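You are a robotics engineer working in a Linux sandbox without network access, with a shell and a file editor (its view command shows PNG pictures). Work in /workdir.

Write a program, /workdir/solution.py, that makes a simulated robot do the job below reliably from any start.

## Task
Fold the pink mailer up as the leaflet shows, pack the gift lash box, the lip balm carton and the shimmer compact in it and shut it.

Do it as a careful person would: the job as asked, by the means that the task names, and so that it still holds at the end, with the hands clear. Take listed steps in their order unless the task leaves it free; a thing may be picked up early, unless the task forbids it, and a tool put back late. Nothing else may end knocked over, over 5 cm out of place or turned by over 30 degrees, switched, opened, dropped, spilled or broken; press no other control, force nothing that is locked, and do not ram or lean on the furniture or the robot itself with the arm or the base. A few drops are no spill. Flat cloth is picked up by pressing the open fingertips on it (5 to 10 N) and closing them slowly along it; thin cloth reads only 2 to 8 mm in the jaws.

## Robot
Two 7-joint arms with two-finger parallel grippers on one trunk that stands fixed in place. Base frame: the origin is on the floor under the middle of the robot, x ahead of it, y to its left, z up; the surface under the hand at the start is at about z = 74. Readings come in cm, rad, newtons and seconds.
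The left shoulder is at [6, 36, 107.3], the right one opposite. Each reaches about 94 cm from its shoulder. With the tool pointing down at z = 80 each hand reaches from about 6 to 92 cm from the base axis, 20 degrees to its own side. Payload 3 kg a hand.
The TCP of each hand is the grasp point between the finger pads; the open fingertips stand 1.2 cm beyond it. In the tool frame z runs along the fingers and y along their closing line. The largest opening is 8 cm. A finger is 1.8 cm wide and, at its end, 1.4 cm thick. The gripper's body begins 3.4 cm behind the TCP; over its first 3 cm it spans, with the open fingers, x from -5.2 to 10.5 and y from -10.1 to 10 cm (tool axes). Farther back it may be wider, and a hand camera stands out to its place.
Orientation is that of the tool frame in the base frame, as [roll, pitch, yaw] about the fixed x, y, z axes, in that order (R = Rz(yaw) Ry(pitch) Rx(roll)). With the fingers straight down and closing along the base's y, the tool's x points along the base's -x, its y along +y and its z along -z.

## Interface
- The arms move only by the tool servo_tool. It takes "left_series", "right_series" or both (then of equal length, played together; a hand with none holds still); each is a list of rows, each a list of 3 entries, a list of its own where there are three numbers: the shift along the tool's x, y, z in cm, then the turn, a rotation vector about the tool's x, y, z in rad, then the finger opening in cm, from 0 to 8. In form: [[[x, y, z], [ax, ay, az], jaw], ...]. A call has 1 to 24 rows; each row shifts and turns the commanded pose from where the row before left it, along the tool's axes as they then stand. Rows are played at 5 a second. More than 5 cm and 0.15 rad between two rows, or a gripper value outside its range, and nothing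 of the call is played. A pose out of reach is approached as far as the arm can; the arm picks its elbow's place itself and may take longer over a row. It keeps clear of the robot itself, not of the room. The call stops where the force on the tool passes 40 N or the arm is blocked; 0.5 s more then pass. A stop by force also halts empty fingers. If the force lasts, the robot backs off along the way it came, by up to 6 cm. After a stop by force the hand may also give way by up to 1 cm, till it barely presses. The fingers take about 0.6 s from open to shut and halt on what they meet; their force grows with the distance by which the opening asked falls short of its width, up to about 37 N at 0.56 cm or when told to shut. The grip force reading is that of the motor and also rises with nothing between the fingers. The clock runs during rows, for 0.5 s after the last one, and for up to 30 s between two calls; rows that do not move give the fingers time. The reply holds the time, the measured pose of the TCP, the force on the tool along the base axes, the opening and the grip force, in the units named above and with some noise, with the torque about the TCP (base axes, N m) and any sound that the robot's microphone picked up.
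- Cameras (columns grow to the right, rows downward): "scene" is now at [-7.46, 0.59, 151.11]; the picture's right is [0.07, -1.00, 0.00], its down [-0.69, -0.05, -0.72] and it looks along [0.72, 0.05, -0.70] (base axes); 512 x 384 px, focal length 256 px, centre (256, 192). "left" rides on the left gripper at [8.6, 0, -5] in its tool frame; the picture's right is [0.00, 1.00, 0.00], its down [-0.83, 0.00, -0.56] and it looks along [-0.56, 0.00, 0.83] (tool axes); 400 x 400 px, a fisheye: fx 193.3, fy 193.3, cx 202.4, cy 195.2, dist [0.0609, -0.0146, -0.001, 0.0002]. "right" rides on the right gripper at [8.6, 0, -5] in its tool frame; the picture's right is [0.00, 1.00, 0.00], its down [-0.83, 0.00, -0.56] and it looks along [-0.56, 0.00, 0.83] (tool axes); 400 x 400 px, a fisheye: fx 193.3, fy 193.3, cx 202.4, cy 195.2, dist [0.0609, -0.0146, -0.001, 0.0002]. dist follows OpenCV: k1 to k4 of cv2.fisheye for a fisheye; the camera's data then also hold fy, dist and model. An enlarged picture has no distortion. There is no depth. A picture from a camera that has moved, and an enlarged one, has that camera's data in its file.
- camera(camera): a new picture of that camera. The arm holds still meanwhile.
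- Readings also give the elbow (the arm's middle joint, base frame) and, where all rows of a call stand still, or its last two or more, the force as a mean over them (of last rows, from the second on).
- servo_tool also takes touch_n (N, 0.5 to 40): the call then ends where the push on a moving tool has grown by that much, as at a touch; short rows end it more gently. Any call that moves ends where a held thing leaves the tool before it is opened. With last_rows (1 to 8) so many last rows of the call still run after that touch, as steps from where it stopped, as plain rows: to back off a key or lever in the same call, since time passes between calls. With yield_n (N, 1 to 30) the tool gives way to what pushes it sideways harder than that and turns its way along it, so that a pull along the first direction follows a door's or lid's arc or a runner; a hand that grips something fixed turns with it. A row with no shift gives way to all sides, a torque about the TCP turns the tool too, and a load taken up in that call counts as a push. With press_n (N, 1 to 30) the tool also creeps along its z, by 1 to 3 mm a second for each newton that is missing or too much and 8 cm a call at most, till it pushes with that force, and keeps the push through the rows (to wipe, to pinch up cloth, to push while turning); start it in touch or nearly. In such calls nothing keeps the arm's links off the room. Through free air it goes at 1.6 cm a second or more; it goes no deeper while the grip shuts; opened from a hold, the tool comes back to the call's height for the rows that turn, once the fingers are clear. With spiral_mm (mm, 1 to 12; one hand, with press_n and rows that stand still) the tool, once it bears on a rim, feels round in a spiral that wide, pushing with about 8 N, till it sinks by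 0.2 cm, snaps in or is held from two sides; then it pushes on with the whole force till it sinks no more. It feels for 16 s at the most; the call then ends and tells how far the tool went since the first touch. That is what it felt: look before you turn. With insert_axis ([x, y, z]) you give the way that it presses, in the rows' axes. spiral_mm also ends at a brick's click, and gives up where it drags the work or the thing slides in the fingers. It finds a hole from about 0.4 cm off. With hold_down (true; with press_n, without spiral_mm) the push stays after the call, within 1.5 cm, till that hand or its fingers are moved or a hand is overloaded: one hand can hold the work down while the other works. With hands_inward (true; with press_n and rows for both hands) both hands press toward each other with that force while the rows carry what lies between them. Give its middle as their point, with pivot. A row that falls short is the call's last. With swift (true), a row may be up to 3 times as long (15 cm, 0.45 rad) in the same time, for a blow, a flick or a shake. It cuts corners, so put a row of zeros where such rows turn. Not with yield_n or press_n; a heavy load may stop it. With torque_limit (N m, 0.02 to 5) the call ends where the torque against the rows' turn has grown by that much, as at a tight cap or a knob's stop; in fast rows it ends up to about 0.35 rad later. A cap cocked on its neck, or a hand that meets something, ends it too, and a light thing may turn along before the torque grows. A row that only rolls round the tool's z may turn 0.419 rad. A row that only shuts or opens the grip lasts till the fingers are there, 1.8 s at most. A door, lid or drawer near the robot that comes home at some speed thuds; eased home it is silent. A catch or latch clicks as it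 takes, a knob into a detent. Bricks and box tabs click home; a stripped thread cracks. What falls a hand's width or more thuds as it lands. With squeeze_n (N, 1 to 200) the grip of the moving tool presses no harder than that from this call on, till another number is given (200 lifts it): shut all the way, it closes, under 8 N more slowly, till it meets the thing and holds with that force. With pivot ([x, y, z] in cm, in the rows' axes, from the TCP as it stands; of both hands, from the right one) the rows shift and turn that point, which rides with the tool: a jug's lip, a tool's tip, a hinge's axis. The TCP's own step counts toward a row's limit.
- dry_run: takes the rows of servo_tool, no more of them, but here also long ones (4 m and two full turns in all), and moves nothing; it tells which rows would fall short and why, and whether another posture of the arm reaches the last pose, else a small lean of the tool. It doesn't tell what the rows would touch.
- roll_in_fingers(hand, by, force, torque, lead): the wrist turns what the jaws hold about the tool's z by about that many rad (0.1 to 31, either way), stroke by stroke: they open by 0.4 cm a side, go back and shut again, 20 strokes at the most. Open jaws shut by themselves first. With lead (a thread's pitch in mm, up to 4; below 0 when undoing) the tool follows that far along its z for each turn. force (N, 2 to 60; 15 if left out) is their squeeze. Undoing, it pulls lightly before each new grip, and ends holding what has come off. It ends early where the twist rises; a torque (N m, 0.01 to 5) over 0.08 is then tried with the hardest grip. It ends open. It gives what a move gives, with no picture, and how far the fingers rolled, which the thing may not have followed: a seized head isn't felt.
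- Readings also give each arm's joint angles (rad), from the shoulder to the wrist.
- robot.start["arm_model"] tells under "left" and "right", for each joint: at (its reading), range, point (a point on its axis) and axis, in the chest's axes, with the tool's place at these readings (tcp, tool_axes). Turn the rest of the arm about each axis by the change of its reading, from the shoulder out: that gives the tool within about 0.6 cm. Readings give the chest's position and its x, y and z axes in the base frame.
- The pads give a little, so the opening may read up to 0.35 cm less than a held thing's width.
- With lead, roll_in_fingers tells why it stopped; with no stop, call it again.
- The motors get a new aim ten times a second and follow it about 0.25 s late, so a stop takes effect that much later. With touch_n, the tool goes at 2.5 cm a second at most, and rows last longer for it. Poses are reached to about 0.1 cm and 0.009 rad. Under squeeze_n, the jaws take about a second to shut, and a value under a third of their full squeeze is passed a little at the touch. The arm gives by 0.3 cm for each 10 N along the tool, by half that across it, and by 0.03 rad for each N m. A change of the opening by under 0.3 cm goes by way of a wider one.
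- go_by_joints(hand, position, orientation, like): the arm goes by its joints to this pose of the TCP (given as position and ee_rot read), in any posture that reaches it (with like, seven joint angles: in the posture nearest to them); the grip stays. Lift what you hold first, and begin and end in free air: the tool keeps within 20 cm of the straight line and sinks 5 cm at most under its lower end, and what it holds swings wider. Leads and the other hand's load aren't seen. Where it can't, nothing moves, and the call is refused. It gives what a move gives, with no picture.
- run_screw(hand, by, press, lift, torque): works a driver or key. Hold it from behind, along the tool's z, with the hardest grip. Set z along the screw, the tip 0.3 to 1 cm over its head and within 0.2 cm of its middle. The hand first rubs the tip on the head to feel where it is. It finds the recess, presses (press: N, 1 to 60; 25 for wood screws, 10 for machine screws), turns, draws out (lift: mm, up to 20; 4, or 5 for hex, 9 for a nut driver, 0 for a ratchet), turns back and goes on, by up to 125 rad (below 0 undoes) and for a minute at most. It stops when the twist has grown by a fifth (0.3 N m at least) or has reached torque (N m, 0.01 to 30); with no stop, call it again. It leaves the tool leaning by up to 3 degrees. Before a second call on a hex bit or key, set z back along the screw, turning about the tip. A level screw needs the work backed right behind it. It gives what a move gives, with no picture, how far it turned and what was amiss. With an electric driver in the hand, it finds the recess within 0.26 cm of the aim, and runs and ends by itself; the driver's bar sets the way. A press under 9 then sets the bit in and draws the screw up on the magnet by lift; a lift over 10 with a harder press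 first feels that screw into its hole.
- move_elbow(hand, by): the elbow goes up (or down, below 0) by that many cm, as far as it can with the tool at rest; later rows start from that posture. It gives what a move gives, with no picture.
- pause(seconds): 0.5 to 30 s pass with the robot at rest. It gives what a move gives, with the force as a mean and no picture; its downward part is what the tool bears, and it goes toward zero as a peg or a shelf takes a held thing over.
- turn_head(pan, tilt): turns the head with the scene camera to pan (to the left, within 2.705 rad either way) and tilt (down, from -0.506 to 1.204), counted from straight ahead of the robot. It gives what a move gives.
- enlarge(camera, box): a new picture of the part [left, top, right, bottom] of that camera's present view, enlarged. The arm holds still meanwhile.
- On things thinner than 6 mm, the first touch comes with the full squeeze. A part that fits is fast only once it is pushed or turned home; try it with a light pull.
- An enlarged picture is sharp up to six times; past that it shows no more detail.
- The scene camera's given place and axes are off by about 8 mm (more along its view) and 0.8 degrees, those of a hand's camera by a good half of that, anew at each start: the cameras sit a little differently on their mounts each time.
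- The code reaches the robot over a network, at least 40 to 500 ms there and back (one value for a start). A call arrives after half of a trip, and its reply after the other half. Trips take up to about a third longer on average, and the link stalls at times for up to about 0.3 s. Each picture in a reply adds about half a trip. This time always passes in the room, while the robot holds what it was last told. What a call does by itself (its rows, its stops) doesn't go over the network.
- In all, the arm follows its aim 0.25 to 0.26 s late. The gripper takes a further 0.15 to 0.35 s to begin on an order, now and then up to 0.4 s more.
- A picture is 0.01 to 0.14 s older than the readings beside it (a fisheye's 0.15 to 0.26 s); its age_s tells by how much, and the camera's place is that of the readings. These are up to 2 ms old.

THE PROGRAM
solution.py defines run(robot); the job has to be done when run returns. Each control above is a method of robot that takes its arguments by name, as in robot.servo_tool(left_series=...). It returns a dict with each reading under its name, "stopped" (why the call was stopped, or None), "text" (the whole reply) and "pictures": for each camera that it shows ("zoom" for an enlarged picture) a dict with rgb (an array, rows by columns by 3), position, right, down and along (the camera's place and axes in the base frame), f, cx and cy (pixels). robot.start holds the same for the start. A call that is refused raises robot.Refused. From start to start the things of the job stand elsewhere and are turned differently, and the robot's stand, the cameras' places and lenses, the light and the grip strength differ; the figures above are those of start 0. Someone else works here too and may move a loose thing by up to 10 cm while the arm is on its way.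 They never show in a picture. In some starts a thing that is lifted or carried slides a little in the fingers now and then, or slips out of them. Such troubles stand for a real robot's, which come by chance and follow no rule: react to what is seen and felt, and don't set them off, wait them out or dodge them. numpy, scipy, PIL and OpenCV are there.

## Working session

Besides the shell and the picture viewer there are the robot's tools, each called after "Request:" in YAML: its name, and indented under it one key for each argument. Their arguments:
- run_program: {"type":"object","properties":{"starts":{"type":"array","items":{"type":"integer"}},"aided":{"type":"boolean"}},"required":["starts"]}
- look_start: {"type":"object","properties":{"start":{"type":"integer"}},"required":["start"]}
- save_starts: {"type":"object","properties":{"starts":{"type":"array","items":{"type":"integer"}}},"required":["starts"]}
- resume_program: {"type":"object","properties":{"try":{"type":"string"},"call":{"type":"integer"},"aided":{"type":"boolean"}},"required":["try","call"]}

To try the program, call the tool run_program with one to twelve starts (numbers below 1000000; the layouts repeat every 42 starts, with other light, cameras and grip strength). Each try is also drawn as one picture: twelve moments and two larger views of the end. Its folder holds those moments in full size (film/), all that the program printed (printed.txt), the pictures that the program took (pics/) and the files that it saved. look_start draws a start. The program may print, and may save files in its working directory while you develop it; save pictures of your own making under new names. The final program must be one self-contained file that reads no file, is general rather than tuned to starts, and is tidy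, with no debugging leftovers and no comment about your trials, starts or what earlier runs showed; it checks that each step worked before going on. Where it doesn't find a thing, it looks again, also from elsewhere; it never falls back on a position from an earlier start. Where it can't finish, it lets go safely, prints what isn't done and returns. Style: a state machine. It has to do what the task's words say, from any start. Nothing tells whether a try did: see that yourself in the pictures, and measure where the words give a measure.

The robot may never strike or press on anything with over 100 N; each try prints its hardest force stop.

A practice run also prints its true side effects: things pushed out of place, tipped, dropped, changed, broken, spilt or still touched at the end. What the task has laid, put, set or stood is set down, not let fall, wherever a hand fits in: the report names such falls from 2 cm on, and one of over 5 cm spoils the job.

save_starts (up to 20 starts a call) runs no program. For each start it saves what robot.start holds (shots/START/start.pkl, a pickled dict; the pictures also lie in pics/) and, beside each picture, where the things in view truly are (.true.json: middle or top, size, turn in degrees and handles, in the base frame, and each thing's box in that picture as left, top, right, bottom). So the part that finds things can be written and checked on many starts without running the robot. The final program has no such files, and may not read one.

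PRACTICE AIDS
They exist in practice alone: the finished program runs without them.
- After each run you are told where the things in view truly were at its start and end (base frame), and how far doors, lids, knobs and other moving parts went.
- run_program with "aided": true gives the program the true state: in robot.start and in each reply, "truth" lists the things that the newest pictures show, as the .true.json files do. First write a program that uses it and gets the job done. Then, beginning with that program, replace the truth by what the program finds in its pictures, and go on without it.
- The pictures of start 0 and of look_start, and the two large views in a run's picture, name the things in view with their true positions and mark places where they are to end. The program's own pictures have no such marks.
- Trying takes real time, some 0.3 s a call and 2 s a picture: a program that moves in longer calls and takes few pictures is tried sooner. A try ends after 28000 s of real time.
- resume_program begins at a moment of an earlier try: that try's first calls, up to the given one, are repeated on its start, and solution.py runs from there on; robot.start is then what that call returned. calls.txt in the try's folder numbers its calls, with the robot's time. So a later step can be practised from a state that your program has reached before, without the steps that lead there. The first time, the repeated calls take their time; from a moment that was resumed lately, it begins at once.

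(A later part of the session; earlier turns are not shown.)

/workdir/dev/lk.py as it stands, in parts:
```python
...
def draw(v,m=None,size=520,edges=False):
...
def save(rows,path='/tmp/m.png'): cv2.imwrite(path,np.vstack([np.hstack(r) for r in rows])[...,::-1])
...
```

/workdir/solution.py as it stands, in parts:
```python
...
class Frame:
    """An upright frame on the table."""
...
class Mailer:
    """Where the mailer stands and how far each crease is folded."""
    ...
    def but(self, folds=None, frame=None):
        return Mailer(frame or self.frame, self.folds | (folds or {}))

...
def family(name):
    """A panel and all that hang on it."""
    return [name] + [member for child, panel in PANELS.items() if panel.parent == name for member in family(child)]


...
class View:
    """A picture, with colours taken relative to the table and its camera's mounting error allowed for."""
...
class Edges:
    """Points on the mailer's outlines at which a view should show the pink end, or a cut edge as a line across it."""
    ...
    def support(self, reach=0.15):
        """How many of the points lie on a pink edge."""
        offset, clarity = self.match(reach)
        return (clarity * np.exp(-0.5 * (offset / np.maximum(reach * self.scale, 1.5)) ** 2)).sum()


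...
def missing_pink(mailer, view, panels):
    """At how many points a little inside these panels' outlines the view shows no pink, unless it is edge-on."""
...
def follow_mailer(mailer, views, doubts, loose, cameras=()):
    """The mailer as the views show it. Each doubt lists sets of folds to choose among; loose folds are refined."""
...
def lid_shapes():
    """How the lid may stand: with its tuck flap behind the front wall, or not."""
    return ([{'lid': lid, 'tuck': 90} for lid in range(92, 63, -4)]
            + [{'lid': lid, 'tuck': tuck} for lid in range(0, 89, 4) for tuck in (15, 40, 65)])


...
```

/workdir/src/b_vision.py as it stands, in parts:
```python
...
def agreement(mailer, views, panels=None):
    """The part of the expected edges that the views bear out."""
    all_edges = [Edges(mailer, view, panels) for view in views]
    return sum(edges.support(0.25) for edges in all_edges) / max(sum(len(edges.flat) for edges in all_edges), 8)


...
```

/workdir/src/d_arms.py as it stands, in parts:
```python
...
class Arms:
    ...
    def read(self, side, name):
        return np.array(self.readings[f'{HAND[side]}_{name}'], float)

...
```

View /workdir/runs/074_start66/film.png

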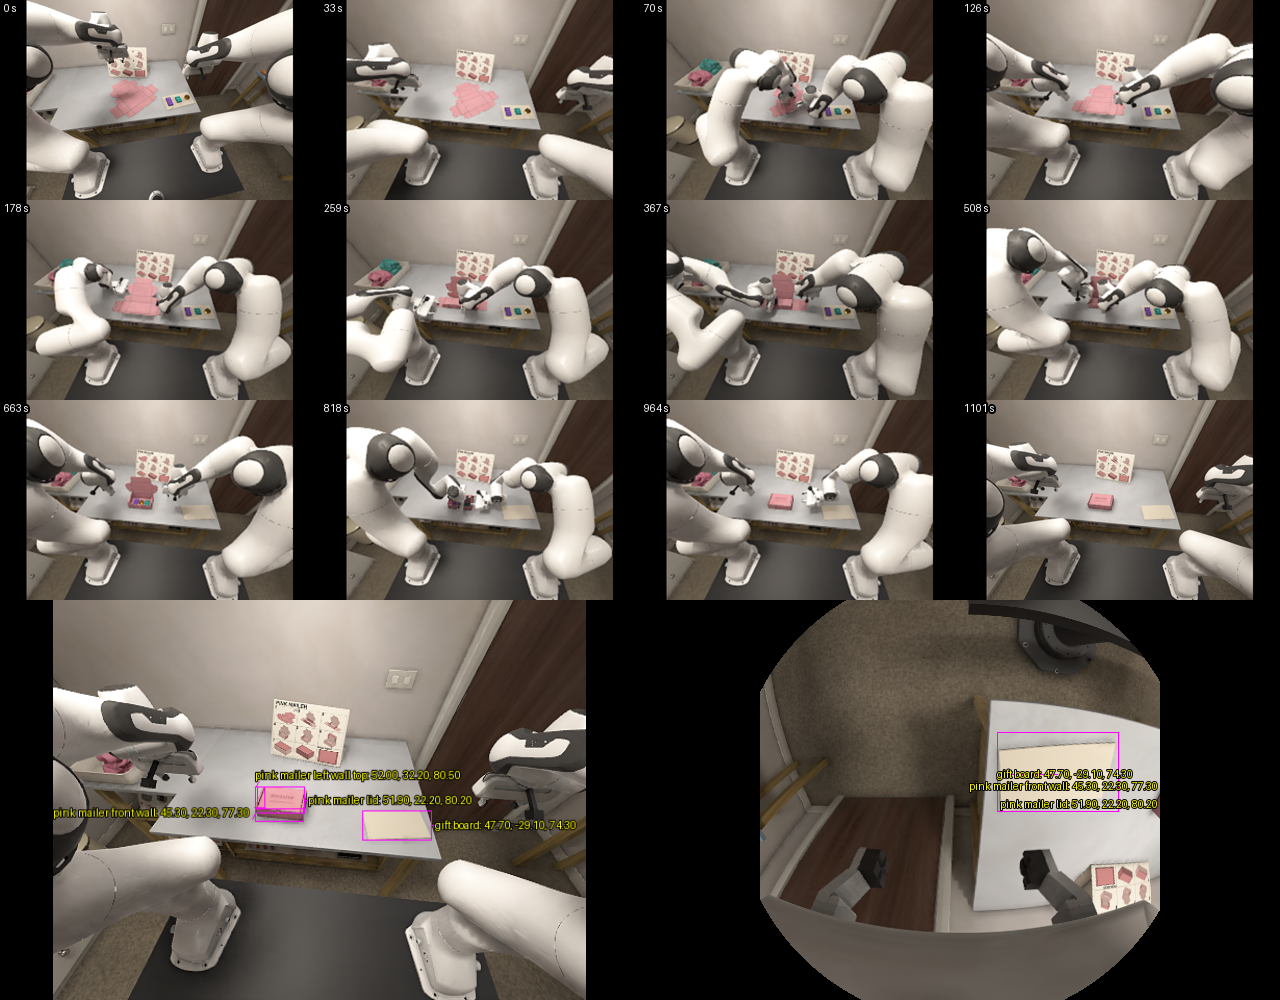

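```bash
cd /workdir; cat src/b_vision.py; cat dev/debug.py | head -120
```

```text
# ---------------------------------------------------------------- seeing

MOUNT_DOUBT = {'scene': vec(1.2, 1.2, 1.8, 1, 1, 1), 'left': np.full(6, 0.6), 'right': np.full(6, 0.6)}


class View:
    """A picture, with colours taken relative to the table and its camera's mounting error allowed for."""

    def __init__(self, picture, camera, mounts, arms):
        self.picture, self.camera, self.mounts = picture, camera, mounts
        self.arms = arms[np.linalg.norm(arms[:, :3] - picture['position'], axis=1) > 4]
        self.given_axes = np.array([picture[key] for key in ('right', 'down', 'along')], float)
        self.rgb = self.balanced(np.asarray(picture['rgb'], np.float32))
        red, green, blue = cv2.split(cv2.GaussianBlur(self.rgb, (0, 0), 0.6))
        excess = red - green
        self.pink = np.maximum(excess - np.maximum(abs(blue - green - 0.15 * excess) - 0.3 * excess - 3, 0), 0)
        self.is_pink = np.clip(self.pink / (red + green + 20) * 20 - 0.6, 0, 1)

    @staticmethod
    def balanced(rgb):
        pixels = cv2.blur(rgb, (5, 5))[::4, ::4].reshape(-1, 3)
        pixels = pixels[pixels[:, 1] > 0.6 * np.percentile(pixels[:, 1], 85)]
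        redness = pixels[:, 0] / (pixels[:, 1] + 1)
        low, high = np.percentile(redness, (10, 35))
        grey = np.median(pixels[(redness >= low) & (redness <= high)], axis=0)
        return rgb * (grey[1] / (grey + 1e-3))

    def pose(self, mounts=None):
        error = (mounts or self.mounts)[self.camera]
        return self.picture['position'] + error[:3] @ self.given_axes, turn_by(error[3:]) @ self.given_axes

    def project(self, points, mounts=None):
        eye, axes = self.pose(mounts)
        local, data = (points - eye) @ axes.T, self.picture
        if data.get('model') == 'fisheye':
            angle = np.arctan2(np.hypot(local[..., 0], local[..., 1]), local[..., 2])
            radius = angle * np.polyval([*data['dist'][::-1], 1], np.minimum(angle, 1.6) ** 2)
            flat = unit(local[..., :2]) * radius[..., None]
        else:
            flat = local[..., :2] / np.maximum(local[..., 2:], 1e-3)
        return flat * (data['f'], data.get('fy', data['f'])) + (data['cx'] - 0.5, data['cy'] - 0.5)

    def shows(self, pixels):
        return ((pixels > 3) & (pixels < np.array(self.pink.shape[::-1]) - 4)).all(-1)

    def behind_arms(self, points):
        eye = self.pose()[0]
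        lines, centres = points - eye, self.arms[:, :3] - eye
        part = np.clip(lines @ centres.T / (lines ** 2).sum(1)[:, None], 0, 1)
        return (np.linalg.norm(part[..., None] * lines[:, None] - centres, axis=2) < self.arms[:, 3] + 0.3).any(1)

    @staticmethod
    def sample(image, pixels):
        return map_coordinates(image, [pixels[..., 1], pixels[..., 0]], order=1, mode='constant')

    def from_above(self, image, centre, half, height, step):
        """The picture laid on a level plane; gives the new picture and the place of each of its pixels."""
        x, y = np.meshgrid(*[np.arange(c - h, c + h, step) for c, h in zip(centre, half)], indexing='ij')
        places = np.dstack([x, y, np.full_like(x, height)])
        pixels = self.project(places).astype(np.float32)
        return cv2.remap(image, pixels[..., 0], pixels[..., 1], cv2.INTER_LINEAR), places


class Edges:
    """Points on the mailer's outlines at which a view should show the pink end, or a cut edge as a line across it."""

    def __init__(self, mailer, view, panels=None, clear=0.4):
        eye, placed = view.pose()[0], mailer.placements()
        parts = []
        for name in panels or PANELS:
            panel, (rotation, shift) = PANELS[name], placed[name]
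            sight = unit((eye - shift) @ rotation - panel.rim)
            parts.append((np.full(len(sight), name, object), panel.rim, panel.rim @ rotation.T + shift,
                          panel.outward @ rotation.T, np.tile(rotation[:, 2], (len(sight), 1)), sight[:, 2],
                          panel.cut & ((sight * panel.outward).sum(1) > 0.5)))
        names, flat, points, outward, face, facing, cut_shows = [np.concatenate(column) for column in zip(*parts)]
        lift = np.sign(facing)[:, None] * CARD / 2
        hidden = self.first_hit(placed, eye, points + lift * face - 0.1 * outward, names) < 0.995
        free = np.isinf(self.first_hit(placed, eye, points + clear * (outward - 0.5 * np.sign(lift) * face), names))
        keep = ~hidden & np.where(free, abs(facing) > 0.12, cut_shows)
        flat, points = flat + lift * free[:, None] * UP, points + lift * free[:, None] * face
        pixels = view.project(points)
        normal = unit(view.project(points + 0.1 * np.cross(outward, face)) - pixels)[:, ::-1] * (1, -1)
        normal *= np.where(((view.project(points + 0.1 * outward) - pixels) * normal).sum(1) < 0, -1, 1)[:, None]
        keep &= view.shows(pixels) & ~view.behind_arms(points)
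        self.view, self.names, self.flat, self.free = view, names[keep], flat[keep], free[keep]
        self.points, self.outward, self.pixels, self.normal = points[keep], outward[keep], pixels[keep], normal[keep]
        self.scale = view.picture['f'] / np.linalg.norm(self.points - eye, axis=1)

    @staticmethod
    def first_hit(placed, eye, targets, own):
        """Where each sight line first meets another panel, as a part of the way to its target."""
        first = np.full(len(targets), np.inf)
        for name, (rotation, shift) in placed.items():
            start, line = (eye - shift) @ rotation, (targets - eye) @ rotation
            part = (CARD / 2 - start[2]) / np.where(abs(line[:, 2]) < 1e-6, 1e-6, line[:, 2])
            hit = PANELS[name].covers(start + part[:, None] * line, 0.05) & (part > 0) & (own != name)
            first = np.where(hit, np.minimum(first, part), first)
        return first

    def points_of(self, mailer):
        points = np.zeros_like(self.flat)
        for name, (rotation, shift) in mailer.placements().items():
            chosen = self.names == name
            points[chosen] = self.flat[chosen] @ rotation.T + shift
        return points

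    def match(self, reach):
        """For each point, the offset in pixels to the best fall or dip of the pink within reach, and its clarity."""
        spans = np.maximum(reach * self.scale, 2.0)
        steps = np.arange(-np.ceil(spans.max(initial=2)) - 1, np.ceil(spans.max(initial=2)) + 1.1, 0.5)

        def profile(shift):
            return self.view.sample(self.view.pink,
                                    self.pixels[:, None] + (steps + shift[:, None])[..., None] * self.normal[:, None])

        flank = np.where(self.free, 1.5, 3 + 0.15 * self.scale)
        inside, outside, free = profile(-flank), profile(flank), self.free[:, None]
        level = np.where(free, inside, np.minimum(inside, outside))
        fall = level - np.where(free, outside, profile(0 * flank))
        clarity = fall / (level + 6) * np.where(free, 1, 2)
        merit = np.where(abs(steps) <= spans[:, None], fall * np.maximum(clarity, 0), 0)
        best = (merit * (1 - 0.4 * (steps / spans[:, None]) ** 2)).argmax(1).clip(1, len(steps) - 2)
        rows = np.arange(len(best))
        before, peak, after = (fall[rows, best + k] for k in (-1, 0, 1))
        fine = np.clip((after - before) / np.maximum(2 * (2 * peak - before - after), 1e-3), -1, 1)
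        return steps[best] + 0.5 * fine, np.where(peak > 6, np.clip(clarity[rows, best] * 3 - 0.75, 0, 1), 0)

    def support(self, reach=0.15):
        """How many of the points lie on a pink edge."""
        offset, clarity = self.match(reach)
        return (clarity * np.exp(-0.5 * (offset / np.maximum(reach * self.scale, 1.5)) ** 2)).sum()


def place_mailer(mailer, view, reach, yaw_reach):
    """The place near the mailer's at which its outline best encloses the view's pink."""
    edges = Edges(mailer, view, clear=1.2)
    every = max(1, edges.free.sum() // 90)
    points, outward = edges.points[edges.free][::every], edges.outward[edges.free][::every]
    if len(points) < 10:
        return mailer
    probes = mailer.frame.to_local(np.array([points - outward, points + 1.2 * outward]))
    grid = np.arange(-reach, reach + 0.1, 1.0)
    shifts = np.array([(x, y, 0) for x in grid for y in grid])
    best = -np.inf, mailer.frame
    for yaw in mailer.frame.yaw + np.arange(-yaw_reach, yaw_reach + 0.1, 3):
        turned = Frame(mailer.frame.x, mailer.frame.y, yaw).to_base(probes)
        seen = view.sample(view.is_pink, view.project(turned + shifts[:, None, None])).mean(2)
        scores = seen[:, 0] - seen[:, 1]
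        if scores.max() > best[0]:
            best = scores.max(), Frame(*(mailer.frame.origin + shifts[scores.argmax()])[:2], wrap(yaw))
    return mailer.but(frame=best[1])


def fit_mailer(mailer, views, folds=(), cameras=(), reaches=(1.5, 0.8, 0.4, 0.25), panels=None):
    """Fits the mailer's place, the named folds and the named cameras' mounting errors to the views' edges."""
    mounts = views[0].mounts
    start = np.r_[mailer.frame.x, mailer.frame.y, mailer.frame.yaw, [mailer.folds[name] for name in folds],
                  np.zeros(6 * len(cameras))]
    doubt = np.concatenate([vec(5, 5, 15), np.full(len(folds), 6.0)] + [MOUNT_DOUBT[name] for name in cameras])

    def unpack(values):
        errors = values[3 + len(folds):].reshape(-1, 6)
        return (mailer.but(dict(zip(folds, values[3:])), Frame(*values[:3])), mounts | dict(zip(cameras, errors)))

    values = np.concatenate([start[:3 + len(folds)]] + [mounts[name] for name in cameras])
    for reach in reaches:
        all_edges = [Edges(unpack(values)[0], view, panels) for view in views]
        offsets, clarity = map(np.concatenate, zip(*[edges.match(reach) for edges in all_edges]))
        width = np.concatenate([np.maximum(0.3 * reach * edges.scale, 0.4) for edges in all_edges])

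        def misses(trial):
            shape, errors = unpack(trial)
            return np.concatenate([((edges.view.project(edges.points_of(shape), errors) - edges.pixels)
                                    * edges.normal).sum(1) for edges in all_edges]) - offsets

        miss = misses(values)
        slopes = np.transpose([(misses(values + 0.01 * step) - miss) / 0.01 for step in np.eye(len(values))])
        change = np.zeros(len(values))
        for spread in (4, 2, 1, 1, 1):
            weights = clarity / (width ** 2 + ((miss + slopes @ change) / spread) ** 2)
            change = np.linalg.solve((slopes.T * weights) @ slopes + np.diag(doubt ** -2.0),
                                     (start - values) / doubt ** 2 - (slopes.T * weights) @ miss)
        values = values + change
        mounts.update(unpack(values)[1])
    return unpack(values)[0]


def agreement(mailer, views, panels=None):
    """The part of the expected edges that the views bear out."""
    all_edges = [Edges(mailer, view, panels) for view in views]
    return sum(edges.support(0.25) for edges in all_edges) / max(sum(len(edges.flat) for edges in all_edges), 8)


def missing_pink(mailer, view, panels):
    """At how many points a little inside these panels' outlines the view shows no pink, unless it is edge-on."""
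    eye, placed, points = view.pose()[0], mailer.placements(), []
    for name in panels:
        panel, (rotation, shift) = PANELS[name], placed[name]
        inside = panel.rim - panel.outward
        facing = abs(unit((eye - shift) @ rotation - inside)[:, 2]) > 0.2
        points.append(inside[facing & panel.covers(inside, -0.9)] @ rotation.T + shift)
    points = np.vstack(points)
    pixels, near_pink = view.project(points), cv2.dilate(view.is_pink, np.ones((7, 7), np.uint8))
    return (view.shows(pixels) & ~view.behind_arms(points) & (view.sample(near_pink, pixels) < 0.3)).sum()


def likeliest(mailer, views, choices):
    """The mailer with that one of the sets of folds which the views bear out best."""
    panels = list(dict.fromkeys(member for name in choices[0] for member in family(name)))

    def score(folds):
        all_edges = [Edges(mailer.but(folds), view, panels) for view in views]
        return (sum(edges.support(0.35) - 0.3 * len(edges.flat) for edges in all_edges)
                - 0.5 * missing_pink(mailer.but(folds), views[0], panels))

    return mailer.but(max(choices, key=score))


def search_mailer(view, folds=None, yaws=range(0, 360, 30)):
    """The rough place of a mailer with these folds and about one of these yaws, wherever on the table it is."""
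    pink, places = view.from_above(view.is_pink, (62, 10), (42, 62), TABLE, 1.0)
    centre = places.reshape(-1, 3)[cv2.blur(pink, (25, 25)).argmax()]
    guesses = [place_mailer(Mailer(Frame(*centre[:2], yaw).moved(0, -4), folds), view, 10 if folds else 7, 15)
               for yaw in yaws]
    guesses = [fit_mailer(guess, [view], reaches=(2.5, 1.5, 0.8)) for guess in guesses]
    return max(guesses, key=lambda guess: Edges(guess, view).support(0.5))


class Eyes:
    """The three cameras, and their mounting errors as far as these are known."""

    def __init__(self, arms):
        self.arms, self.overview = arms, None
        self.mounts = {camera: np.zeros(6) for camera in MOUNT_DOUBT}

    def view(self, camera):
        return View(self.arms.call('camera', camera=camera)['pictures'][camera], camera, self.mounts, self.arms.balls())

    def turn_head(self, pan, tilt):
        self.arms.call('turn_head', pan=pan, tilt=tilt)
        self.overview = self.view('scene')

    def zoom(self, point, half):
        """An enlarged picture from the head, reaching this far to both sides of the point."""
        eye, axes = self.overview.pose()
        size = vec(*self.overview.pink.shape[::-1])
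        reach = np.minimum(self.overview.picture['f'] * half / ((point - eye) @ axes[2]) * vec(1, 0.75), size / 2)
        middle = np.clip(self.overview.project(point), reach, size - reach)
        reply = self.arms.call('enlarge', camera='scene', box=[*(middle - reach).tolist(), *(middle + reach).tolist()])
        return View(reply['pictures']['zoom'], 'scene', self.mounts, self.arms.balls())

    def over_table(self):
        return self.zoom(vec(62, 5, TABLE), 62)

    def over_gifts(self):
        return self.zoom(vec(58, -22, TABLE), 42)

    def round_mailer(self, mailer):
        """A view of the mailer from each camera, the head's first."""
        corners = np.vstack(mailer.outlines())
        middle = (corners.min(0) + corners.max(0)) / 2
        half = np.linalg.norm(corners - middle, axis=1).max() + 7
        return [self.zoom(middle, half)] + [self.view(hand) for hand in HAND.values()]

    def calibrate(self, mailer, hand_views, head_view):
        """Finds the cameras' mounting errors from several views of the flat blank; gives the blank's place."""
        mailer = fit_mailer(place_mailer(mailer, hand_views[0], 8, 12), hand_views[:1])
        mailer = fit_mailer(mailer, hand_views, cameras=('left', 'right'), reaches=(2, 1.2, 0.7, 0.4, 0.25, 0.25))
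        seen = fit_mailer(place_mailer(mailer, head_view, 5, 6), [head_view])
        self.mounts['scene'][:3] += head_view.given_axes @ (mailer.frame.origin - seen.frame.origin)
        return fit_mailer(mailer, hand_views + [head_view], cameras=tuple(MOUNT_DOUBT),
                          reaches=(1.5, 0.8, 0.4, 0.25, 0.25))


def follow_mailer(mailer, views, doubts, loose, cameras=()):
    """The mailer as the views show it. Each doubt lists sets of folds to choose among; loose folds are refined."""
    unsure = {member for choices in doubts for name in choices[0] for member in family(name)}
    sure = [name for name in PANELS if name not in unsure]
    best = -1.0, mailer
    for reach, yaw_reach in ((0, 0), (4, 12), (12, 36)):
        trial = place_mailer(mailer, views[0], reach, yaw_reach) if reach else mailer
        trial = fit_mailer(trial, views, reaches=(1.5, 0.8, 0.5), panels=sure)
        for choices in doubts:
            trial = likeliest(trial, views, choices)
        trial = fit_mailer(trial, views, loose, cameras, reaches=(0.8, 0.5, 0.3, 0.25))
        best = max(best, (agreement(trial, views), trial), key=lambda pair: pair[0])
        if best[0] > 0.5:
            break
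    return best[1]

# ======== debug layer (never in the final program)
import pickle, traceback, time as _time
np.set_printoptions(precision=2, suppress=True, linewidth=200)
OVERRIDE = @OVERRIDE@
MAXFAIL = @MAXFAIL@
STOP = @STOP@
TN = {'front wall': 'front', 'back wall': 'back', 'lid': 'lid', 'tuck flap': 'tuck'}
for _h in ('left', 'right'):
    TN.update({f'{_h} front ear': f'{_h} front ear', f'{_h} back ear': f'{_h} back ear', f'{_h} outer wall': f'{_h} outer',
               f'{_h} wall top': f'{_h} ridge', f'{_h} inner wall': f'{_h} inner', f'{_h} lid wing': f'{_h} wing'})
PIV = {'back wall': (0, 6.4), 'front wall': (0, -6.4), 'left outer wall': (-10.33, 0), 'right outer wall': (10.33, 0)}
RESUME = @RESUME@
RESUME = RESUME and pickle.loads(__import__('base64').b64decode(RESUME))
class D: done = 0; T = {}; fresh = {}; n = 0; looks = 0; views = None; fails = 0; job = None
def sh(name): return ''.join(w[0] for w in name.split()) if ' ' in name else 'LID' if name == 'lid' else name[:2]
def fr(f): return f'({f.x:.1f},{f.y:.1f},{f.yaw:.1f})'
_call = Arms.call
def call(self, control, **k):
    D.n += 1; r = _call(self, control, **k)
    if 'left_position' in r:
        with open('joints.txt', 'a') as f: print(D.n, *[round(float(v), 3) for h in ('left', 'right') for n in ('joint angles', 'contact_force') for v in r[f'{h}_{n}']], file=f)
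    D.text = r['text']
    t = r.get('truth')
    if t and r.get('pictures'):
        for x in (t.get('things', []) if isinstance(t, dict) else t): D.T[x['name']] = x; D.fresh[x['name']] = x
    for l in r['text'].splitlines():
        if l.startswith('heard'): print(f'  #{D.n}', l[:80])
    if r.get('stopped') and 'as much as was asked' not in r['stopped']: print(f'  #{D.n} STOP', r['stopped'][:110])
    return r
Arms.call = call
_move = Arms.move
def move(self, paths, step=3.0, **o):
    import sys
    f = sys._getframe(1)
    while f.f_code.co_name in ('go', 'grip', 'move', 'move2', 'feel'): f = f.f_back
    try: _move(self, paths, step, **o)
    finally:
        for s in paths:
            p = self.pose(s); g = paths[s][-1]; e = p.position - g.position; F = self.force(s)
            a = np.degrees(Rotation.from_matrix(p.axes.T @ g.axes).magnitude())
            if np.linalg.norm(e) > 1.3 and np.linalg.norm(F) < 6 and 'touch_n' not in o: print('   text:', *[l[:200] for l in D.text.splitlines() if not l.startswith(('left_', 'right_', 'time', 'chest', 'head', 'truth'))][:4])
            hot = np.linalg.norm(F) > 33 or (np.linalg.norm(F) < 6 and (np.linalg.norm(e) > 0.45 or a > 2.5) and 'touch_n' not in o)
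            print(('!' if hot else '.') + f' #{D.n} {f.f_code.co_name}:{f.f_lineno} {HAND[s][0]} e{e} {a:.0f}d F{np.round(F)} w{self.width(s):.2f}/{float(self.read(s, "finger_force")):.0f}'
                  + (f' q{np.round(self.read(s, "joint angles"), 1)}' if hot else ''))
Arms.move = move
def true_mailer(m):
    T = D.fresh
    if 'pink mailer' not in T: return None, {}
    c = T['pink mailer']; A = [(0, 0)]; B = [c['centre'][:2]]; yaw = c['yaw']
    for n, x in T.items():
        if n[12:] in PIV: A.append(PIV[n[12:]]); B.append(x['pivot'][:2])
    A = np.array(A, float); B = np.array(B); a = A - A.mean(0); b = B - B.mean(0)
    if len(A) > 2: yaw += np.clip(wrap(np.degrees(np.arctan2((a[:, 0] * b[:, 1] - a[:, 1] * b[:, 0]).sum(), (a * b).sum())) - yaw), -.5, .5)
    folds = {TN[n[12:]]: x['now'] for n, x in T.items() if n[12:] in TN and 'now' in x}
    return Frame(*(B.mean(0) - turn(UP, yaw)[:2, :2] @ A.mean(0)), yaw), folds
_round = Eyes.round_mailer
def round_mailer(self, m):
    D.fresh = {}; D.views = _round(self, m); return D.views
Eyes.round_mailer = round_mailer
_follow = follow_mailer
def follow_mailer(mailer, views, doubts, loose, cameras=()):
    import sys
    if len(views) == 1: return _follow(mailer, views, doubts, loose, cameras)
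    f = sys._getframe(2); G, folds = true_mailer(mailer); D.looks += 1; mounts = {k: v.copy() for k, v in views[0].mounts.items()}
    pickle.dump(dict(views=[(v.picture, v.camera, v.arms) for v in views], mounts=mounts, frame=(mailer.frame.x, mailer.frame.y, mailer.frame.yaw),
                     folds=mailer.folds, doubts=doubts, loose=loose, cameras=cameras, true=G and (G.x, G.y, G.yaw), true_folds=folds, things=dict(D.fresh),
                     where=f.f_code.co_name, call=D.n), open(f'look{D.looks:02d}.pkl', 'wb'))
    t = _time.process_time()
    m = _follow(mailer, views, doubts, loose, cameras)
    out = f'L{D.looks} #{D.n} t{D.job.arms.readings["time_s"]:.0f} {f.f_code.co_name} a{agreement(m, views):.2f} {_time.process_time() - t:.0f}s '
    dn = [n for c in doubts for n in c[0]]
    if G:
        out += f'{fr(G)} err{np.r_[G.to_local(m.frame.origin)[:2], wrap(m.frame.yaw - G.yaw)]} '
        out += ' '.join(f'{sh(n)}={a:.0f}' + (f'({m.folds[n]:.0f})' if abs(m.folds[n] - a) > 4 else '') for n, a in folds.items() if abs(m.folds[n] - a) > 4 or n in ('front', 'back', 'lid') or n in dn) + ' |' + ' '.join(f'{sh(n)}~{m.folds[n]:.0f}' for n in dn if n not in folds)
        if OVERRIDE:
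            m = m.but({n: a for n, a in folds.items() if abs(m.folds[n] - a) > 5 and (n in loose or abs(a) > 8) and not (n == 'front' and D.job.holder)}, G if G.gap(m.frame) > 0.5 else None)
    else: out += fr(m.frame) + ' ' + ' '.join(f'{sh(n)}={a:.0f}' for n, a in m.folds.items() if abs(a) > 2)
    print(out); return m
class Halt(Exception): pass
def _wrap(name):
    old = getattr(Job, name)
    def new(self, *a):
        D.job = self
        if RESUME and D.done < RESUME['done']:
            if not D.done: load_state(self, RESUME)
            D.done += 1; return
        top = __import__('sys')._getframe(1).f_code.co_name == 'run' and name != 'recover'
        print(f'== {name} {[getattr(x, "name", x) for x in a]} #{D.n} t{self.arms.readings["time_s"]:.0f}')
        if name == STOP: raise Halt()
        try: r = old(self, *a)
        except Trouble as e:
            D.fails += 1
            if D.fails >= MAXFAIL:
                print('TROUBLE', e); self.eyes.round_mailer(self.mailer) if self.mailer else None; G, folds = true_mailer(None)
                print('   true', G and fr(G), ' '.join(f'{sh(n)}={x:.0f}' for n, x in folds.items() if abs(x) > 2)); raise Halt()
            raise
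        if name == 'survey':
            G, _ = true_mailer(None)
            print('   survey', fr(self.frame), G and np.r_[G.to_local(self.frame.origin)[:2], wrap(self.frame.yaw - G.yaw)], 'edge', self.table.edge, *[fr(f) for f in self.table.gifts.values()])
        if name == 'pack' and a[0].name in D.T: x = D.T[a[0].name]; print('   lies', self.frame.to_local(np.array(x['centre'])), x['yaw'])
        D.done += top
        pickle.dump({k: v for k, v in dump_state(self).items()}, open(f'state{D.n}.pkl', 'wb'))
        return r
    setattr(Job, name, new)
def dump_state(j):
    tf = lambda f: (f.x, f.y, f.yaw)
    return dict(done=D.done, frame=tf(j.frame), folds=j.mailer.folds, mounts=j.eyes.mounts, holder=j.holder, grasp=j.grasp and (j.grasp.position, j.grasp.axes), latched=j.latched,
                unpacked=[GIFTS.index(g) for g in j.unpacked], edge=j.table.edge, low=j.table.low, tall=j.table.tall, gifts={GIFTS.index(g): tf(f) for g, f in j.table.gifts.items()},
                aims={s: (p.position, p.axes, p.jaw) for s, p in j.arms.aims.items()}) if j.table else {}
def load_state(j, s):
    j.mailer = Mailer(Frame(*s['frame']), s['folds']); j.eyes.mounts.update(s['mounts']); j.holder = s['holder']; j.latched = s['latched']
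    j.grasp = s['grasp'] and Pose(*s['grasp'], 0); j.unpacked = [GIFTS[i] for i in s['unpacked']]
    t = j.table = Table.__new__(Table); t.edge, t.low, t.tall = s['edge'], s['low'], s['tall']; t.gifts = {GIFTS[i]: Frame(*f) for i, f in s['gifts'].items()}
    j.arms.aims = {k: Pose(*v) for k, v in s['aims'].items()}; j.eyes.overview = j.eyes.view('scene')
for _n in ('survey', 'fold_front', 'fold_back', 'fold_ears', 'fold_side', 'pack', 'fold_tuck', 'fold_wing', 'shut', 'recover'): _wrap(_n)
_run = run
def run(robot):
    try: _run(robot)
    except Halt: print('HALT')
```

```bash
cd /workdir; sed -n 1,135p src/g_job.py; ls dev
```

```text
# ---------------------------------------------------------------- the job

ELBOW_SWING = {1: 0, -1: 50}


def angles(name, low, high, step=5):
    return [{name: float(angle)} for angle in range(low, high + 1, step)]


def side_parts(side):
    return [f'{HAND[side]} {part}' for part in ('outer', 'ridge', 'inner')]


def side_shapes(side):
    """How a side may stand: latched, wedged, flat or anywhere on its way."""
    shapes = [(90, 88, 92), (90, 68, 100), (0, 0, 0)] + [
        (outer, top / 2, top / 2) for outer in range(15, 76, 10) for top in range(10, 131, 20)]
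    return [dict(zip(side_parts(side), shape)) for shape in shapes]


def ear_shapes(side):
    return [angles(f'{HAND[side]} front ear', -10, 110), angles(f'{HAND[side]} back ear', -50, 110)]


def lid_shapes():
    """How the lid may stand: with its tuck flap behind the front wall, or not."""
    return ([{'lid': lid, 'tuck': 90} for lid in range(92, 63, -4)]
            + [{'lid': lid, 'tuck': tuck} for lid in range(0, 89, 4) for tuck in (15, 40, 65)])


def front_hand(frame):
    """The hand that lifts the front wall: the one on whose side that wall lies."""
    return -1 if -240 < wrap(frame.yaw + 90) - 90 < (-100 if frame.x > 48 else -115) else 1


def require(condition, complaint):
    if not condition:
        raise Trouble(complaint)


class Work:
    """What all steps share: the mailer as last seen, the hand that holds its front wall, and looking."""

    def __init__(self, robot):
        self.arms = Arms(robot)
        self.eyes = Eyes(self.arms)
        self.mailer = self.table = self.holder = self.grasp = None
        self.latched, self.unpacked, self.unsure = set(), list(GIFTS), []

    @property
    def frame(self):
        return self.mailer.frame

    def fold(self, name):
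        return self.mailer.folds[name]

    def expect(self, folds):
        self.mailer = self.mailer.but(folds)

    def look(self, *doubts, cameras=()):
        fixed = {'front'} if self.holder else set()
        fixed |= {f'{HAND[side]} {part}' for side in self.latched
                  for part in ('outer', 'ridge', 'inner', 'front ear', 'back ear')}
        bent = {name for name in PANELS if self.fold(name)} | {name for choices in doubts for name in choices[0]}
        views = self.eyes.round_mailer(self.mailer)
        seen = follow_mailer(self.mailer, views, doubts, sorted(bent - fixed), cameras)
        require(agreement(seen, views) > 0.33, 'the mailer is not seen where it should be')
        self.mailer = seen

    def withdraw(self, side, swing=0):
        """Takes a hand that is clear of the mailer to its lookout."""
        pose = lookout(self.frame, side)
        self.arms.go(side, pose, pose, step=4.5)
        self.arms.set_elbow(side, swing)

    def step_aside(self, side, swing=0):
        self.arms.go(side, aside(side), step=4.5)
        self.arms.set_elbow(side, swing)

    def take_front(self, side, x, angle=HELD):
        """Has this hand pinch the front wall and stand it at this angle; the other hand lets go of it."""
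        if self.holder == side and abs(self.frame.to_local(self.grasp.position)[0] - x) > 1.5:
            self.let_go()
        if self.holder != side:
            start, jaw = (HELD, 4) if self.holder or self.latched else (68, 6)
            pose = round_front(self.frame, side, x, start, jaw)
            self.withdraw(side, ELBOW_SWING[side])
            self.arms.go(side, pose.shifted(self.frame.along(6 * side, -1, 9)), pose.backed(4.5))
            self.arms.go(side, pose, step=1)
            self.arms.grip(side, 0, squeeze_n=200)
            require(0.1 < self.arms.width(side) < 0.7, 'the front wall is not in the fingers')
            if self.holder:
                self.let_go(HELD)
            self.holder, self.grasp = side, pose.opened(0)
            self.expect({'front': start})
        self.stand_front(angle)

    def stand_front(self, angle):
        crease, axis = self.frame.point(0, -6.4, CARD / 2), self.frame.along(1, 0, 0)
        change = self.fold('front') - angle
        path = [self.grasp.turned(crease, axis, part) for part in np.linspace(0, change, int(abs(change) / 5) + 2)]
        if change or self.arms.aims[self.holder].position[2] < self.grasp.position[2] - 0.1:
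            self.arms.go(self.holder, *path)
        self.grasp = path[-1]
        self.expect({'front': angle})

    def let_go(self, angle=None):
        """The holding hand eases the front wall to where it rests, opens and goes to its lookout."""
        if self.holder:
            self.stand_front(angle or (HELD if self.latched or self.holder < 0 else 62))
            side, self.holder = self.holder, None
            self.arms.grip(side, 3 if self.fold('front') == HELD else 6)
            clear = self.arms.aims[side].backed(5)
            self.arms.go(side, clear, clear.shifted(self.frame.along(5 * side, -4, 3)))
            self.withdraw(side)

    def press_front(self, push):
        self.arms.go(self.holder, self.grasp.raised(-push / 24), step=0.3)
        self.arms.bear(self.holder, push)

    def carry(self, goal):
        side, start = self.holder, self.frame
        self.step_aside(-side)
        route = plan_route(self.mailer, side, self.grasp, goal, self.table)
        self.arms.go(side, self.grasp.raised(0.4), *[self.grasp.carried(start, frame).raised(0.4) for frame in route],
                     self.grasp.carried(start, goal))
        self.grasp, self.mailer = self.grasp.carried(start, goal), self.mailer.but(frame=goal)
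        require(self.arms.width(side) > 0.1, 'the mailer slipped from the fingers')
        self.withdraw(-side)

    def present(self, side, x, work, wish):
        """Brings the mailer to where the work has room, and leaves this hand holding the front wall upright."""
        if self.unpacked:
            self.table.find_gifts(self.eyes.over_gifts(), self.unpacked)
debug.py
e1.py
e10.py
e11.py
e12.py
e13.py
e14.py
e15.py
e16.py
e17.py
e18.py
e19.py
e2.py
e3.py
e4.py
e5.py
e6.py
e7.py
e8.py
e9.py
ed.py
ev.py
ev2.py
final_071.py
geo.py
inject.py
k1.py
k2.py
kin.py
lay.py
lib.py
lidsim.py
lk.py
mock.py
pl.py
post.py
steps.py
tab.py
v1.py
v2.py
v3.py
```

```bash
cd /workdir; cat dev/lk.py; cat > dev/lidchk.py <<'E'
import sys,glob,pickle
sys.path.insert(0,'/workdir')
from solution import *
def load(p):
    d=pickle.load(open(p,'rb')); mounts={k:v.copy() for k,v in d['mounts'].items()}
    views=[View(pic,c,mounts,a) for pic,c,a in d['views']]
    return d,views,Mailer(Frame(*d['frame']),d['folds'])
if __name__=='__main__':
  for p in sys.argv[1:]:
    d,views,m=load(p)
    s=follow_mailer(m,views,d['doubts'],d['loose'])
    print(p,{k:round(v) for k,v in m.folds.items() if k in('back','lid','tuck','front','left wing','right wing')},'->',{k:round(v) for k,v in s.folds.items() if k in('back','lid','tuck','front','left wing','right wing')},d['true_folds'])
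    panels=list(dict.fromkeys(member for name in ('lid','tuck') for member in family(name)))
    for f in lid_shapes()[:8]:
        t=m.but(f,s.frame); es=[Edges(t,v,panels) for v in views]
        print('  ',f,[(round(e.support(.35)),len(e.flat)) for e in es],round(sum(e.support(.35)-.3*len(e.flat) for e in es),1),missing_pink(t,views[0],panels),
           'all',round(sum(e.support(.35)-.3*len(e.flat) for e in [Edges(t,v) for v in views]),1))
E
python3 dev/lidchk.py runs/074_start66/look26.pkl runs/074_start66/look35.pkl
```

```text
"""offline access to recorded looks"""
import glob,pickle,sys,os
for f in sorted(glob.glob('src/*.py')): exec(compile(open(f).read(),f,'exec'))
np.set_printoptions(precision=2,suppress=True,linewidth=200)
def load(f):
    d=pickle.load(open(f,'rb')); d['V']=[]
    for pic,cam,arms in d['views']: d['V'].append(View(pic,cam,d['mounts'],arms))
    d['m']=Mailer(Frame(*d['frame']),d['folds']); return d
def draw(v,m=None,size=520,edges=False):
    img=np.clip(v.rgb,0,255).astype(np.uint8); k=size/img.shape[1]; img=cv2.resize(img,None,fx=k,fy=k,interpolation=cv2.INTER_CUBIC)
    if m is not None:
        if edges:
            E=Edges(m,v); o,c=E.match(0.35)
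            for p,cl,fr in zip(E.pixels,c,E.free): cv2.circle(img,tuple(np.int32((p+.5)*k).tolist()),1,(0,255,0) if cl>.5 else (0,0,255),-1)
        else:
            for o in m.outlines():
                pts=np.vstack([np.linspace(a,b,6) for a,b in zip(o,np.roll(o,-1,0))]); cv2.polylines(img,[np.int32((v.project(pts)+.5)*k)],True,(0,255,0),1)
    out=np.zeros((size,size,3),np.uint8); out[:img.shape[0]]=img[:size]; return out
def save(rows,path='/tmp/m.png'): cv2.imwrite(path,np.vstack([np.hstack(r) for r in rows])[...,::-1])
def sh(name): return ''.join(w[0] for w in name.split()) if ' ' in name else 'LID' if name == 'lid' else name[:2]
runs/074_start66/look26.pkl {'front': 86, 'back': 88, 'lid': 0, 'tuck': 45, 'right wing': 87, 'left wing': 96} -> {'front': 88, 'back': 88, 'lid': 76, 'tuck': 89, 'right wing': 82, 'left wing': 98} {'right ridge': 84.6, 'left ridge': 87.5, 'right front ear': 89.5, 'left front ear': 89.5, 'right outer': 89.6, 'left outer': 89.6, 'right inner': 94.7, 'right wing': 89.2, 'left inner': 91.9, 'left wing': 95.0, 'right back ear': 89.6}
   {'lid': 92, 'tuck': 90} [(28, 33), (3, 6), (4, 6)] 21.7 0 all 194.4
   {'lid': 88, 'tuck': 90} [(28, 33), (5, 10), (6, 11)] 21.9 0 all 194.7
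   {'lid': 84, 'tuck': 90} [(28, 33), (5, 17), (5, 16)] 17.7 0 all 191.1
   {'lid': 80, 'tuck': 90} [(36, 47), (3, 15), (3, 16)] 17.7 0 all 187.4
   {'lid': 76, 'tuck': 90} [(46, 63), (3, 20), (3, 20)] 21.5 0 all 186.4
   {'lid': 72, 'tuck': 90} [(22, 39), (2, 21), (3, 21)] 2.8 0 all 164.9
   {'lid': 68, 'tuck': 90} [(20, 43), (3, 24), (3, 24)] -1.9 0 all 143.5
   {'lid': 64, 'tuck': 90} [(18, 49), (2, 24), (3, 26)] -7.1 2 all 149.1
runs/074_start66/look35.pkl {'front': 88, 'back': 88, 'lid': 77, 'tuck': 87, 'right wing': 81, 'left wing': 99} -> {'front': 88, 'back': 89, 'lid': 86, 'tuck': 86, 'right wing': 81, 'left wing': 101} {'right ridge': 84.8, 'left ridge': 87.3, 'right front ear': 89.5, 'left front ear': 89.5, 'right outer': 89.6, 'left outer': 89.6, 'right inner': 94.5, 'right wing': 89.1, 'left inner': 92.0, 'left wing': 94.9, 'right back ear': 89.6}
   {'lid': 92, 'tuck': 90} [(27, 33), (4, 14), (3, 6)] 17.2 0 all 217.2
   {'lid': 88, 'tuck': 90} [(26, 33), (4, 11), (5, 12)] 19.3 0 all 219.3
   {'lid': 84, 'tuck': 90} [(26, 35), (4, 17), (2, 13)] 13.6 0 all 213.6
   {'lid': 80, 'tuck': 90} [(39, 53), (3, 18), (3, 18)] 18.0 0 all 212.1
   {'lid': 76, 'tuck': 90} [(21, 33), (3, 20), (3, 20)] 5.9 0 all 197.5
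   {'lid': 72, 'tuck': 90} [(21, 40), (2, 21), (3, 22)] 0.6 0 all 187.9
   {'lid': 68, 'tuck': 90} [(19, 44), (2, 24), (2, 26)] -4.2 0 all 167.0
   {'lid': 64, 'tuck': 90} [(19, 50), (3, 26), (3, 26)] -6.2 3 all 177.8
```

```bash
cd /workdir; cat > /tmp/a.py <<'E'
exec(open('dev/lk.py').read())
d=load('runs/074_start66/look26.pkl')
s=follow_mailer(d['m'],d['V'],d['doubts'],d['loose'])
v=d['V'][0]
def crop(i): return i[300:700,300:800]
save([[crop(draw(v,None,1100)),crop(draw(v,s,1100,True)),crop(draw(v,s.but({'lid':92,'tuck':88}),1100,True))]])
E
python3 /tmp/a.py
```

```text
(no output)
```

View /tmp/m.png

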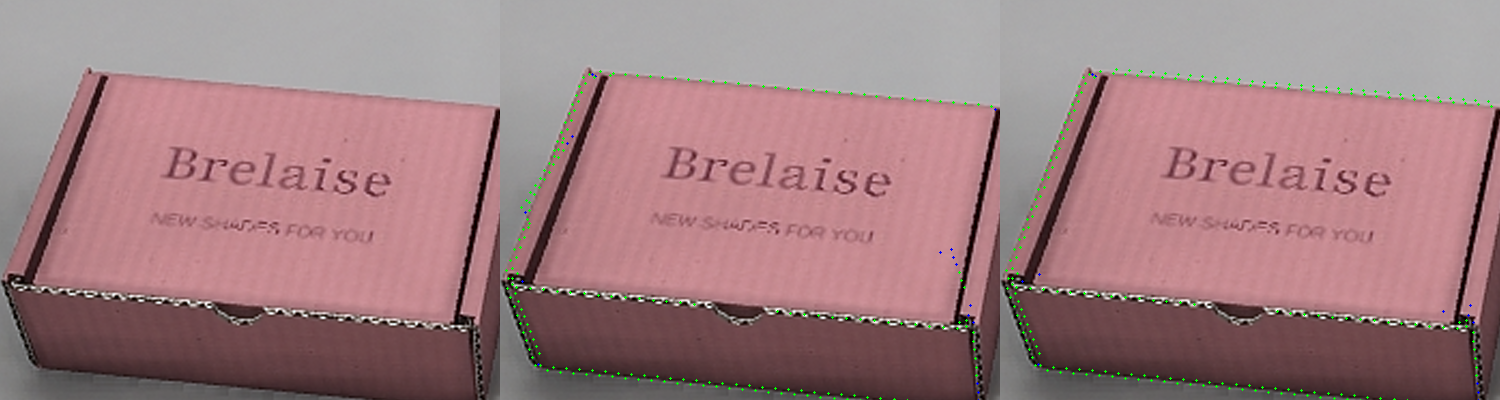

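```bash
cd /workdir; nproc; cat > /tmp/b.py <<'E'
exec(open('dev/lk.py').read())
from multiprocessing import Pool
import time
cv2.setNumThreads(1)
old=likeliest
def new(mailer, views, choices):
    panels = list(dict.fromkeys(member for name in choices[0] for member in family(name)))
    def score(folds):
        all_edges = [Edges(mailer.but(folds), view) for view in views]
        return (sum(edges.support(0.35) - 0.3 * len(edges.flat) for edges in all_edges)
                - 0.5 * missing_pink(mailer.but(folds), views[0], panels))
    return mailer.but(max(choices, key=score))
def job(f):
    global likeliest
    try: d=pickle.load(open(f,'rb'))
    except Exception: return
    if not(d['doubts'] and 'lid' in d['doubts'][0][0] and 'tuck' in d['doubts'][0][0]): return
    d=load(f); out=[]
    for likeliest in (old,new):
        t=time.process_time()
        s=follow_mailer(d['m'],d['V'],[lid_shapes()],d['loose'])
        out.append((round(s.folds['back']+s.folds['lid']-90),round(s.folds['tuck']),round(agreement(s,d['V']),2),round(time.process_time()-t,1)))
    return f,d['where'],out,d['true_folds'].get('lid'),d['true_folds'].get('tuck')
fs=[f for r in ('066','067','068','069','070','073','074') for f in sorted(glob.glob(f'runs/{r}_*/look*.pkl')) if int(f[-6:-4])>18]
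with Pool(os.cpu_count()) as p:
    res=[r for r in p.map(job,fs,chunksize=2) if r]
print(len(res))
for r in res:
    o,n=r[2]
    if abs(o[0]-n[0])>2 or abs(o[1]-n[1])>5 or n[0]<84: print(r[0][5:],*r[1:])
print('new shut leans',sorted(r[2][1][0] for r in res if r[2][1][0]>=80))
E
OMP_NUM_THREADS=1 OPENBLAS_NUM_THREADS=1 timeout 500 python3 /tmp/b.py
```

```text
2
88
066_start47/look33.pkl recover [(38, 69, np.float64(0.76), 0.8), (38, 69, np.float64(0.76), 1.5)] None None
066_start47/look35.pkl shut [(52, 48, np.float64(0.81), 0.9), (52, 48, np.float64(0.81), 1.6)] None None
066_start47/look36.pkl recover [(52, 49, np.float64(0.77), 0.9), (93, 90, np.float64(0.68), 1.6)] None None
066_start47/look38.pkl shut [(57, 46, np.float64(0.81), 0.8), (57, 46, np.float64(0.81), 1.5)] None None
066_start47/look39.pkl recover [(57, 45, np.float64(0.8), 0.8), (57, 45, np.float64(0.8), 1.6)] None None
066_start47/look41.pkl shut [(58, 46, np.float64(0.8), 0.9), (58, 46, np.float64(0.8), 1.6)] None None
066_start85/look33.pkl recover [(19, 60, np.float64(0.78), 0.8), (19, 60, np.float64(0.78), 1.5)] None None
066_start85/look35.pkl shut [(53, 42, np.float64(0.72), 0.8), (53, 42, np.float64(0.72), 1.5)] None None
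066_start85/look36.pkl recover [(53, 43, np.float64(0.74), 0.8), (53, 43, np.float64(0.74), 1.3)] None None
066_start85/look38.pkl shut [(55, 44, np.float64(0.77), 0.8), (55, 44, np.float64(0.77), 1.3)] None None
066_start85/look39.pkl recover [(55, 43, np.float64(0.73), 0.7), (55, 43, np.float64(0.73), 1.3)] None None
066_start85/look41.pkl shut [(57, 44, np.float64(0.77), 0.7), (57, 44, np.float64(0.77), 1.3)] None None
067_start100/look42.pkl recover [(4, 40, np.float64(0.71), 0.7), (4, 40, np.float64(0.71), 1.4)] None None
067_start109/look30.pkl shut [(-4, 45, np.float64(0.48), 2.5), (-4, 45, np.float64(0.48), 4.4)] None None
067_start109/look31.pkl recover [(-4, 45, np.float64(0.49), 2.5), (-4, 45, np.float64(0.49), 4.4)] None None
067_start109/look33.pkl recover [(65, 86, np.float64(0.27), 2.6), (77, 90, np.float64(0.32), 4.7)] None None
067_start109/look34.pkl recover [(65, 86, np.float64(0.28), 2.7), (76, 90, np.float64(0.33), 4.7)] None None
067_start127/look28.pkl recover [(13, 70, np.float64(0.78), 0.8), (13, 70, np.float64(0.78), 1.4)] None None
067_start127/look30.pkl recover [(9, 72, np.float64(0.75), 0.8), (9, 72, np.float64(0.75), 1.5)] None None
067_start127/look32.pkl recover [(9, 72, np.float64(0.77), 0.8), (9, 72, np.float64(0.77), 1.5)] None None
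067_start89/look30.pkl recover [(39, 67, np.float64(0.77), 0.8), (39, 67, np.float64(0.77), 1.4)] None None
069_start127/look34.pkl recover [(12, 71, np.float64(0.81), 0.7), (12, 71, np.float64(0.81), 1.3)] None None
069_start171/look34.pkl recover [(55, 48, np.float64(0.72), 0.7), (55, 48, np.float64(0.72), 1.2)] None None
069_start171/look36.pkl shut [(55, 33, np.float64(0.66), 0.7), (55, 33, np.float64(0.66), 1.2)] None None
069_start171/look37.pkl recover [(54, 36, np.float64(0.71), 0.7), (54, 36, np.float64(0.71), 1.2)] None None
069_start171/look39.pkl shut [(57, 38, np.float64(0.68), 0.7), (57, 36, np.float64(0.68), 1.2)] None None
069_start171/look40.pkl recover [(57, 39, np.float64(0.7), 0.7), (57, 39, np.float64(0.7), 1.2)] None None
069_start171/look42.pkl shut [(57, 39, np.float64(0.71), 0.7), (57, 39, np.float64(0.71), 1.2)] None None
069_start89/look35.pkl recover [(28, 68, np.float64(0.77), 0.7), (28, 68, np.float64(0.77), 1.2)] None None
069_start89/look37.pkl recover [(24, 78, np.float64(0.74), 0.7), (24, 78, np.float64(0.74), 1.2)] None None
069_start89/look39.pkl recover [(65, 103, np.float64(0.75), 0.7), (65, 103, np.float64(0.75), 1.2)] None None
070_start127/look30.pkl recover [(55, 50, np.float64(0.75), 0.6), (55, 50, np.float64(0.75), 1.2)] None None
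070_start127/look32.pkl reopen [(0, 40, np.float64(0.64), 0.7), (0, 40, np.float64(0.64), 1.2)] None None
070_start171/look28.pkl shut [(54, 52, np.float64(0.75), 0.7), (54, 52, np.float64(0.74), 1.2)] None None
070_start171/look29.pkl recover [(54, 53, np.float64(0.76), 0.7), (55, 52, np.float64(0.76), 1.2)] None None
070_start171/look31.pkl reopen [(0, 39, np.float64(0.61), 0.7), (0, 39, np.float64(0.61), 1.2)] None None
070_start91/look29.pkl recover [(35, 54, np.float64(0.77), 0.7), (35, 54, np.float64(0.77), 1.3)] None None
070_start91/look31.pkl reopen [(-3, 40, np.float64(0.59), 0.9), (-3, 40, np.float64(0.59), 1.7)] None None
070_start91/look32.pkl recover [(36, 64, np.float64(0.72), 0.8), (36, 64, np.float64(0.72), 1.6)] None None
070_start91/look34.pkl recover [(37, 72, np.float64(0.71), 0.9), (37, 72, np.float64(0.71), 1.6)] None None
070_start91/look36.pkl shut [(94, 89, np.float64(0.77), 0.9), (87, 86, np.float64(0.77), 1.7)] None None
070_start94/look33.pkl shut [(54, 50, np.float64(0.75), 0.8), (54, 50, np.float64(0.75), 1.6)] None None
070_start94/look34.pkl recover [(54, 50, np.float64(0.74), 0.9), (54, 50, np.float64(0.74), 1.4)] None None
070_start94/look36.pkl reopen [(-1, 42, np.float64(0.6), 0.9), (-1, 42, np.float64(0.6), 1.6)] None None
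074_start66/look26.pkl shut [(74, 89, np.float64(0.75), 0.8), (87, 84, np.float64(0.8), 1.4)] None None
074_start66/look29.pkl shut [(75, 90, np.float64(0.76), 0.7), (95, 88, np.float64(0.81), 1.3)] None None
074_start66/look30.pkl recover [(74, 89, np.float64(0.75), 0.7), (94, 89, np.float64(0.81), 1.2)] None None
074_start66/look32.pkl shut [(75, 89, np.float64(0.75), 0.7), (95, 88, np.float64(0.81), 1.2)] None None
074_start66/look33.pkl recover [(74, 89, np.float64(0.76), 0.7), (87, 85, np.float64(0.8), 1.2)] None None
new shut leans [84, 85, 86, 86, 86, 86, 86, 87, 87, 87, 87, 87, 87, 87, 87, 93, 93, 94, 94, 94, 94, 94, 94, 94, 94, 94, 95, 95, 95, 95, 95, 95, 95, 96, 96, 96, 96, 96, 96, 97, 97, 97, 103, 108, 108, 109]
```

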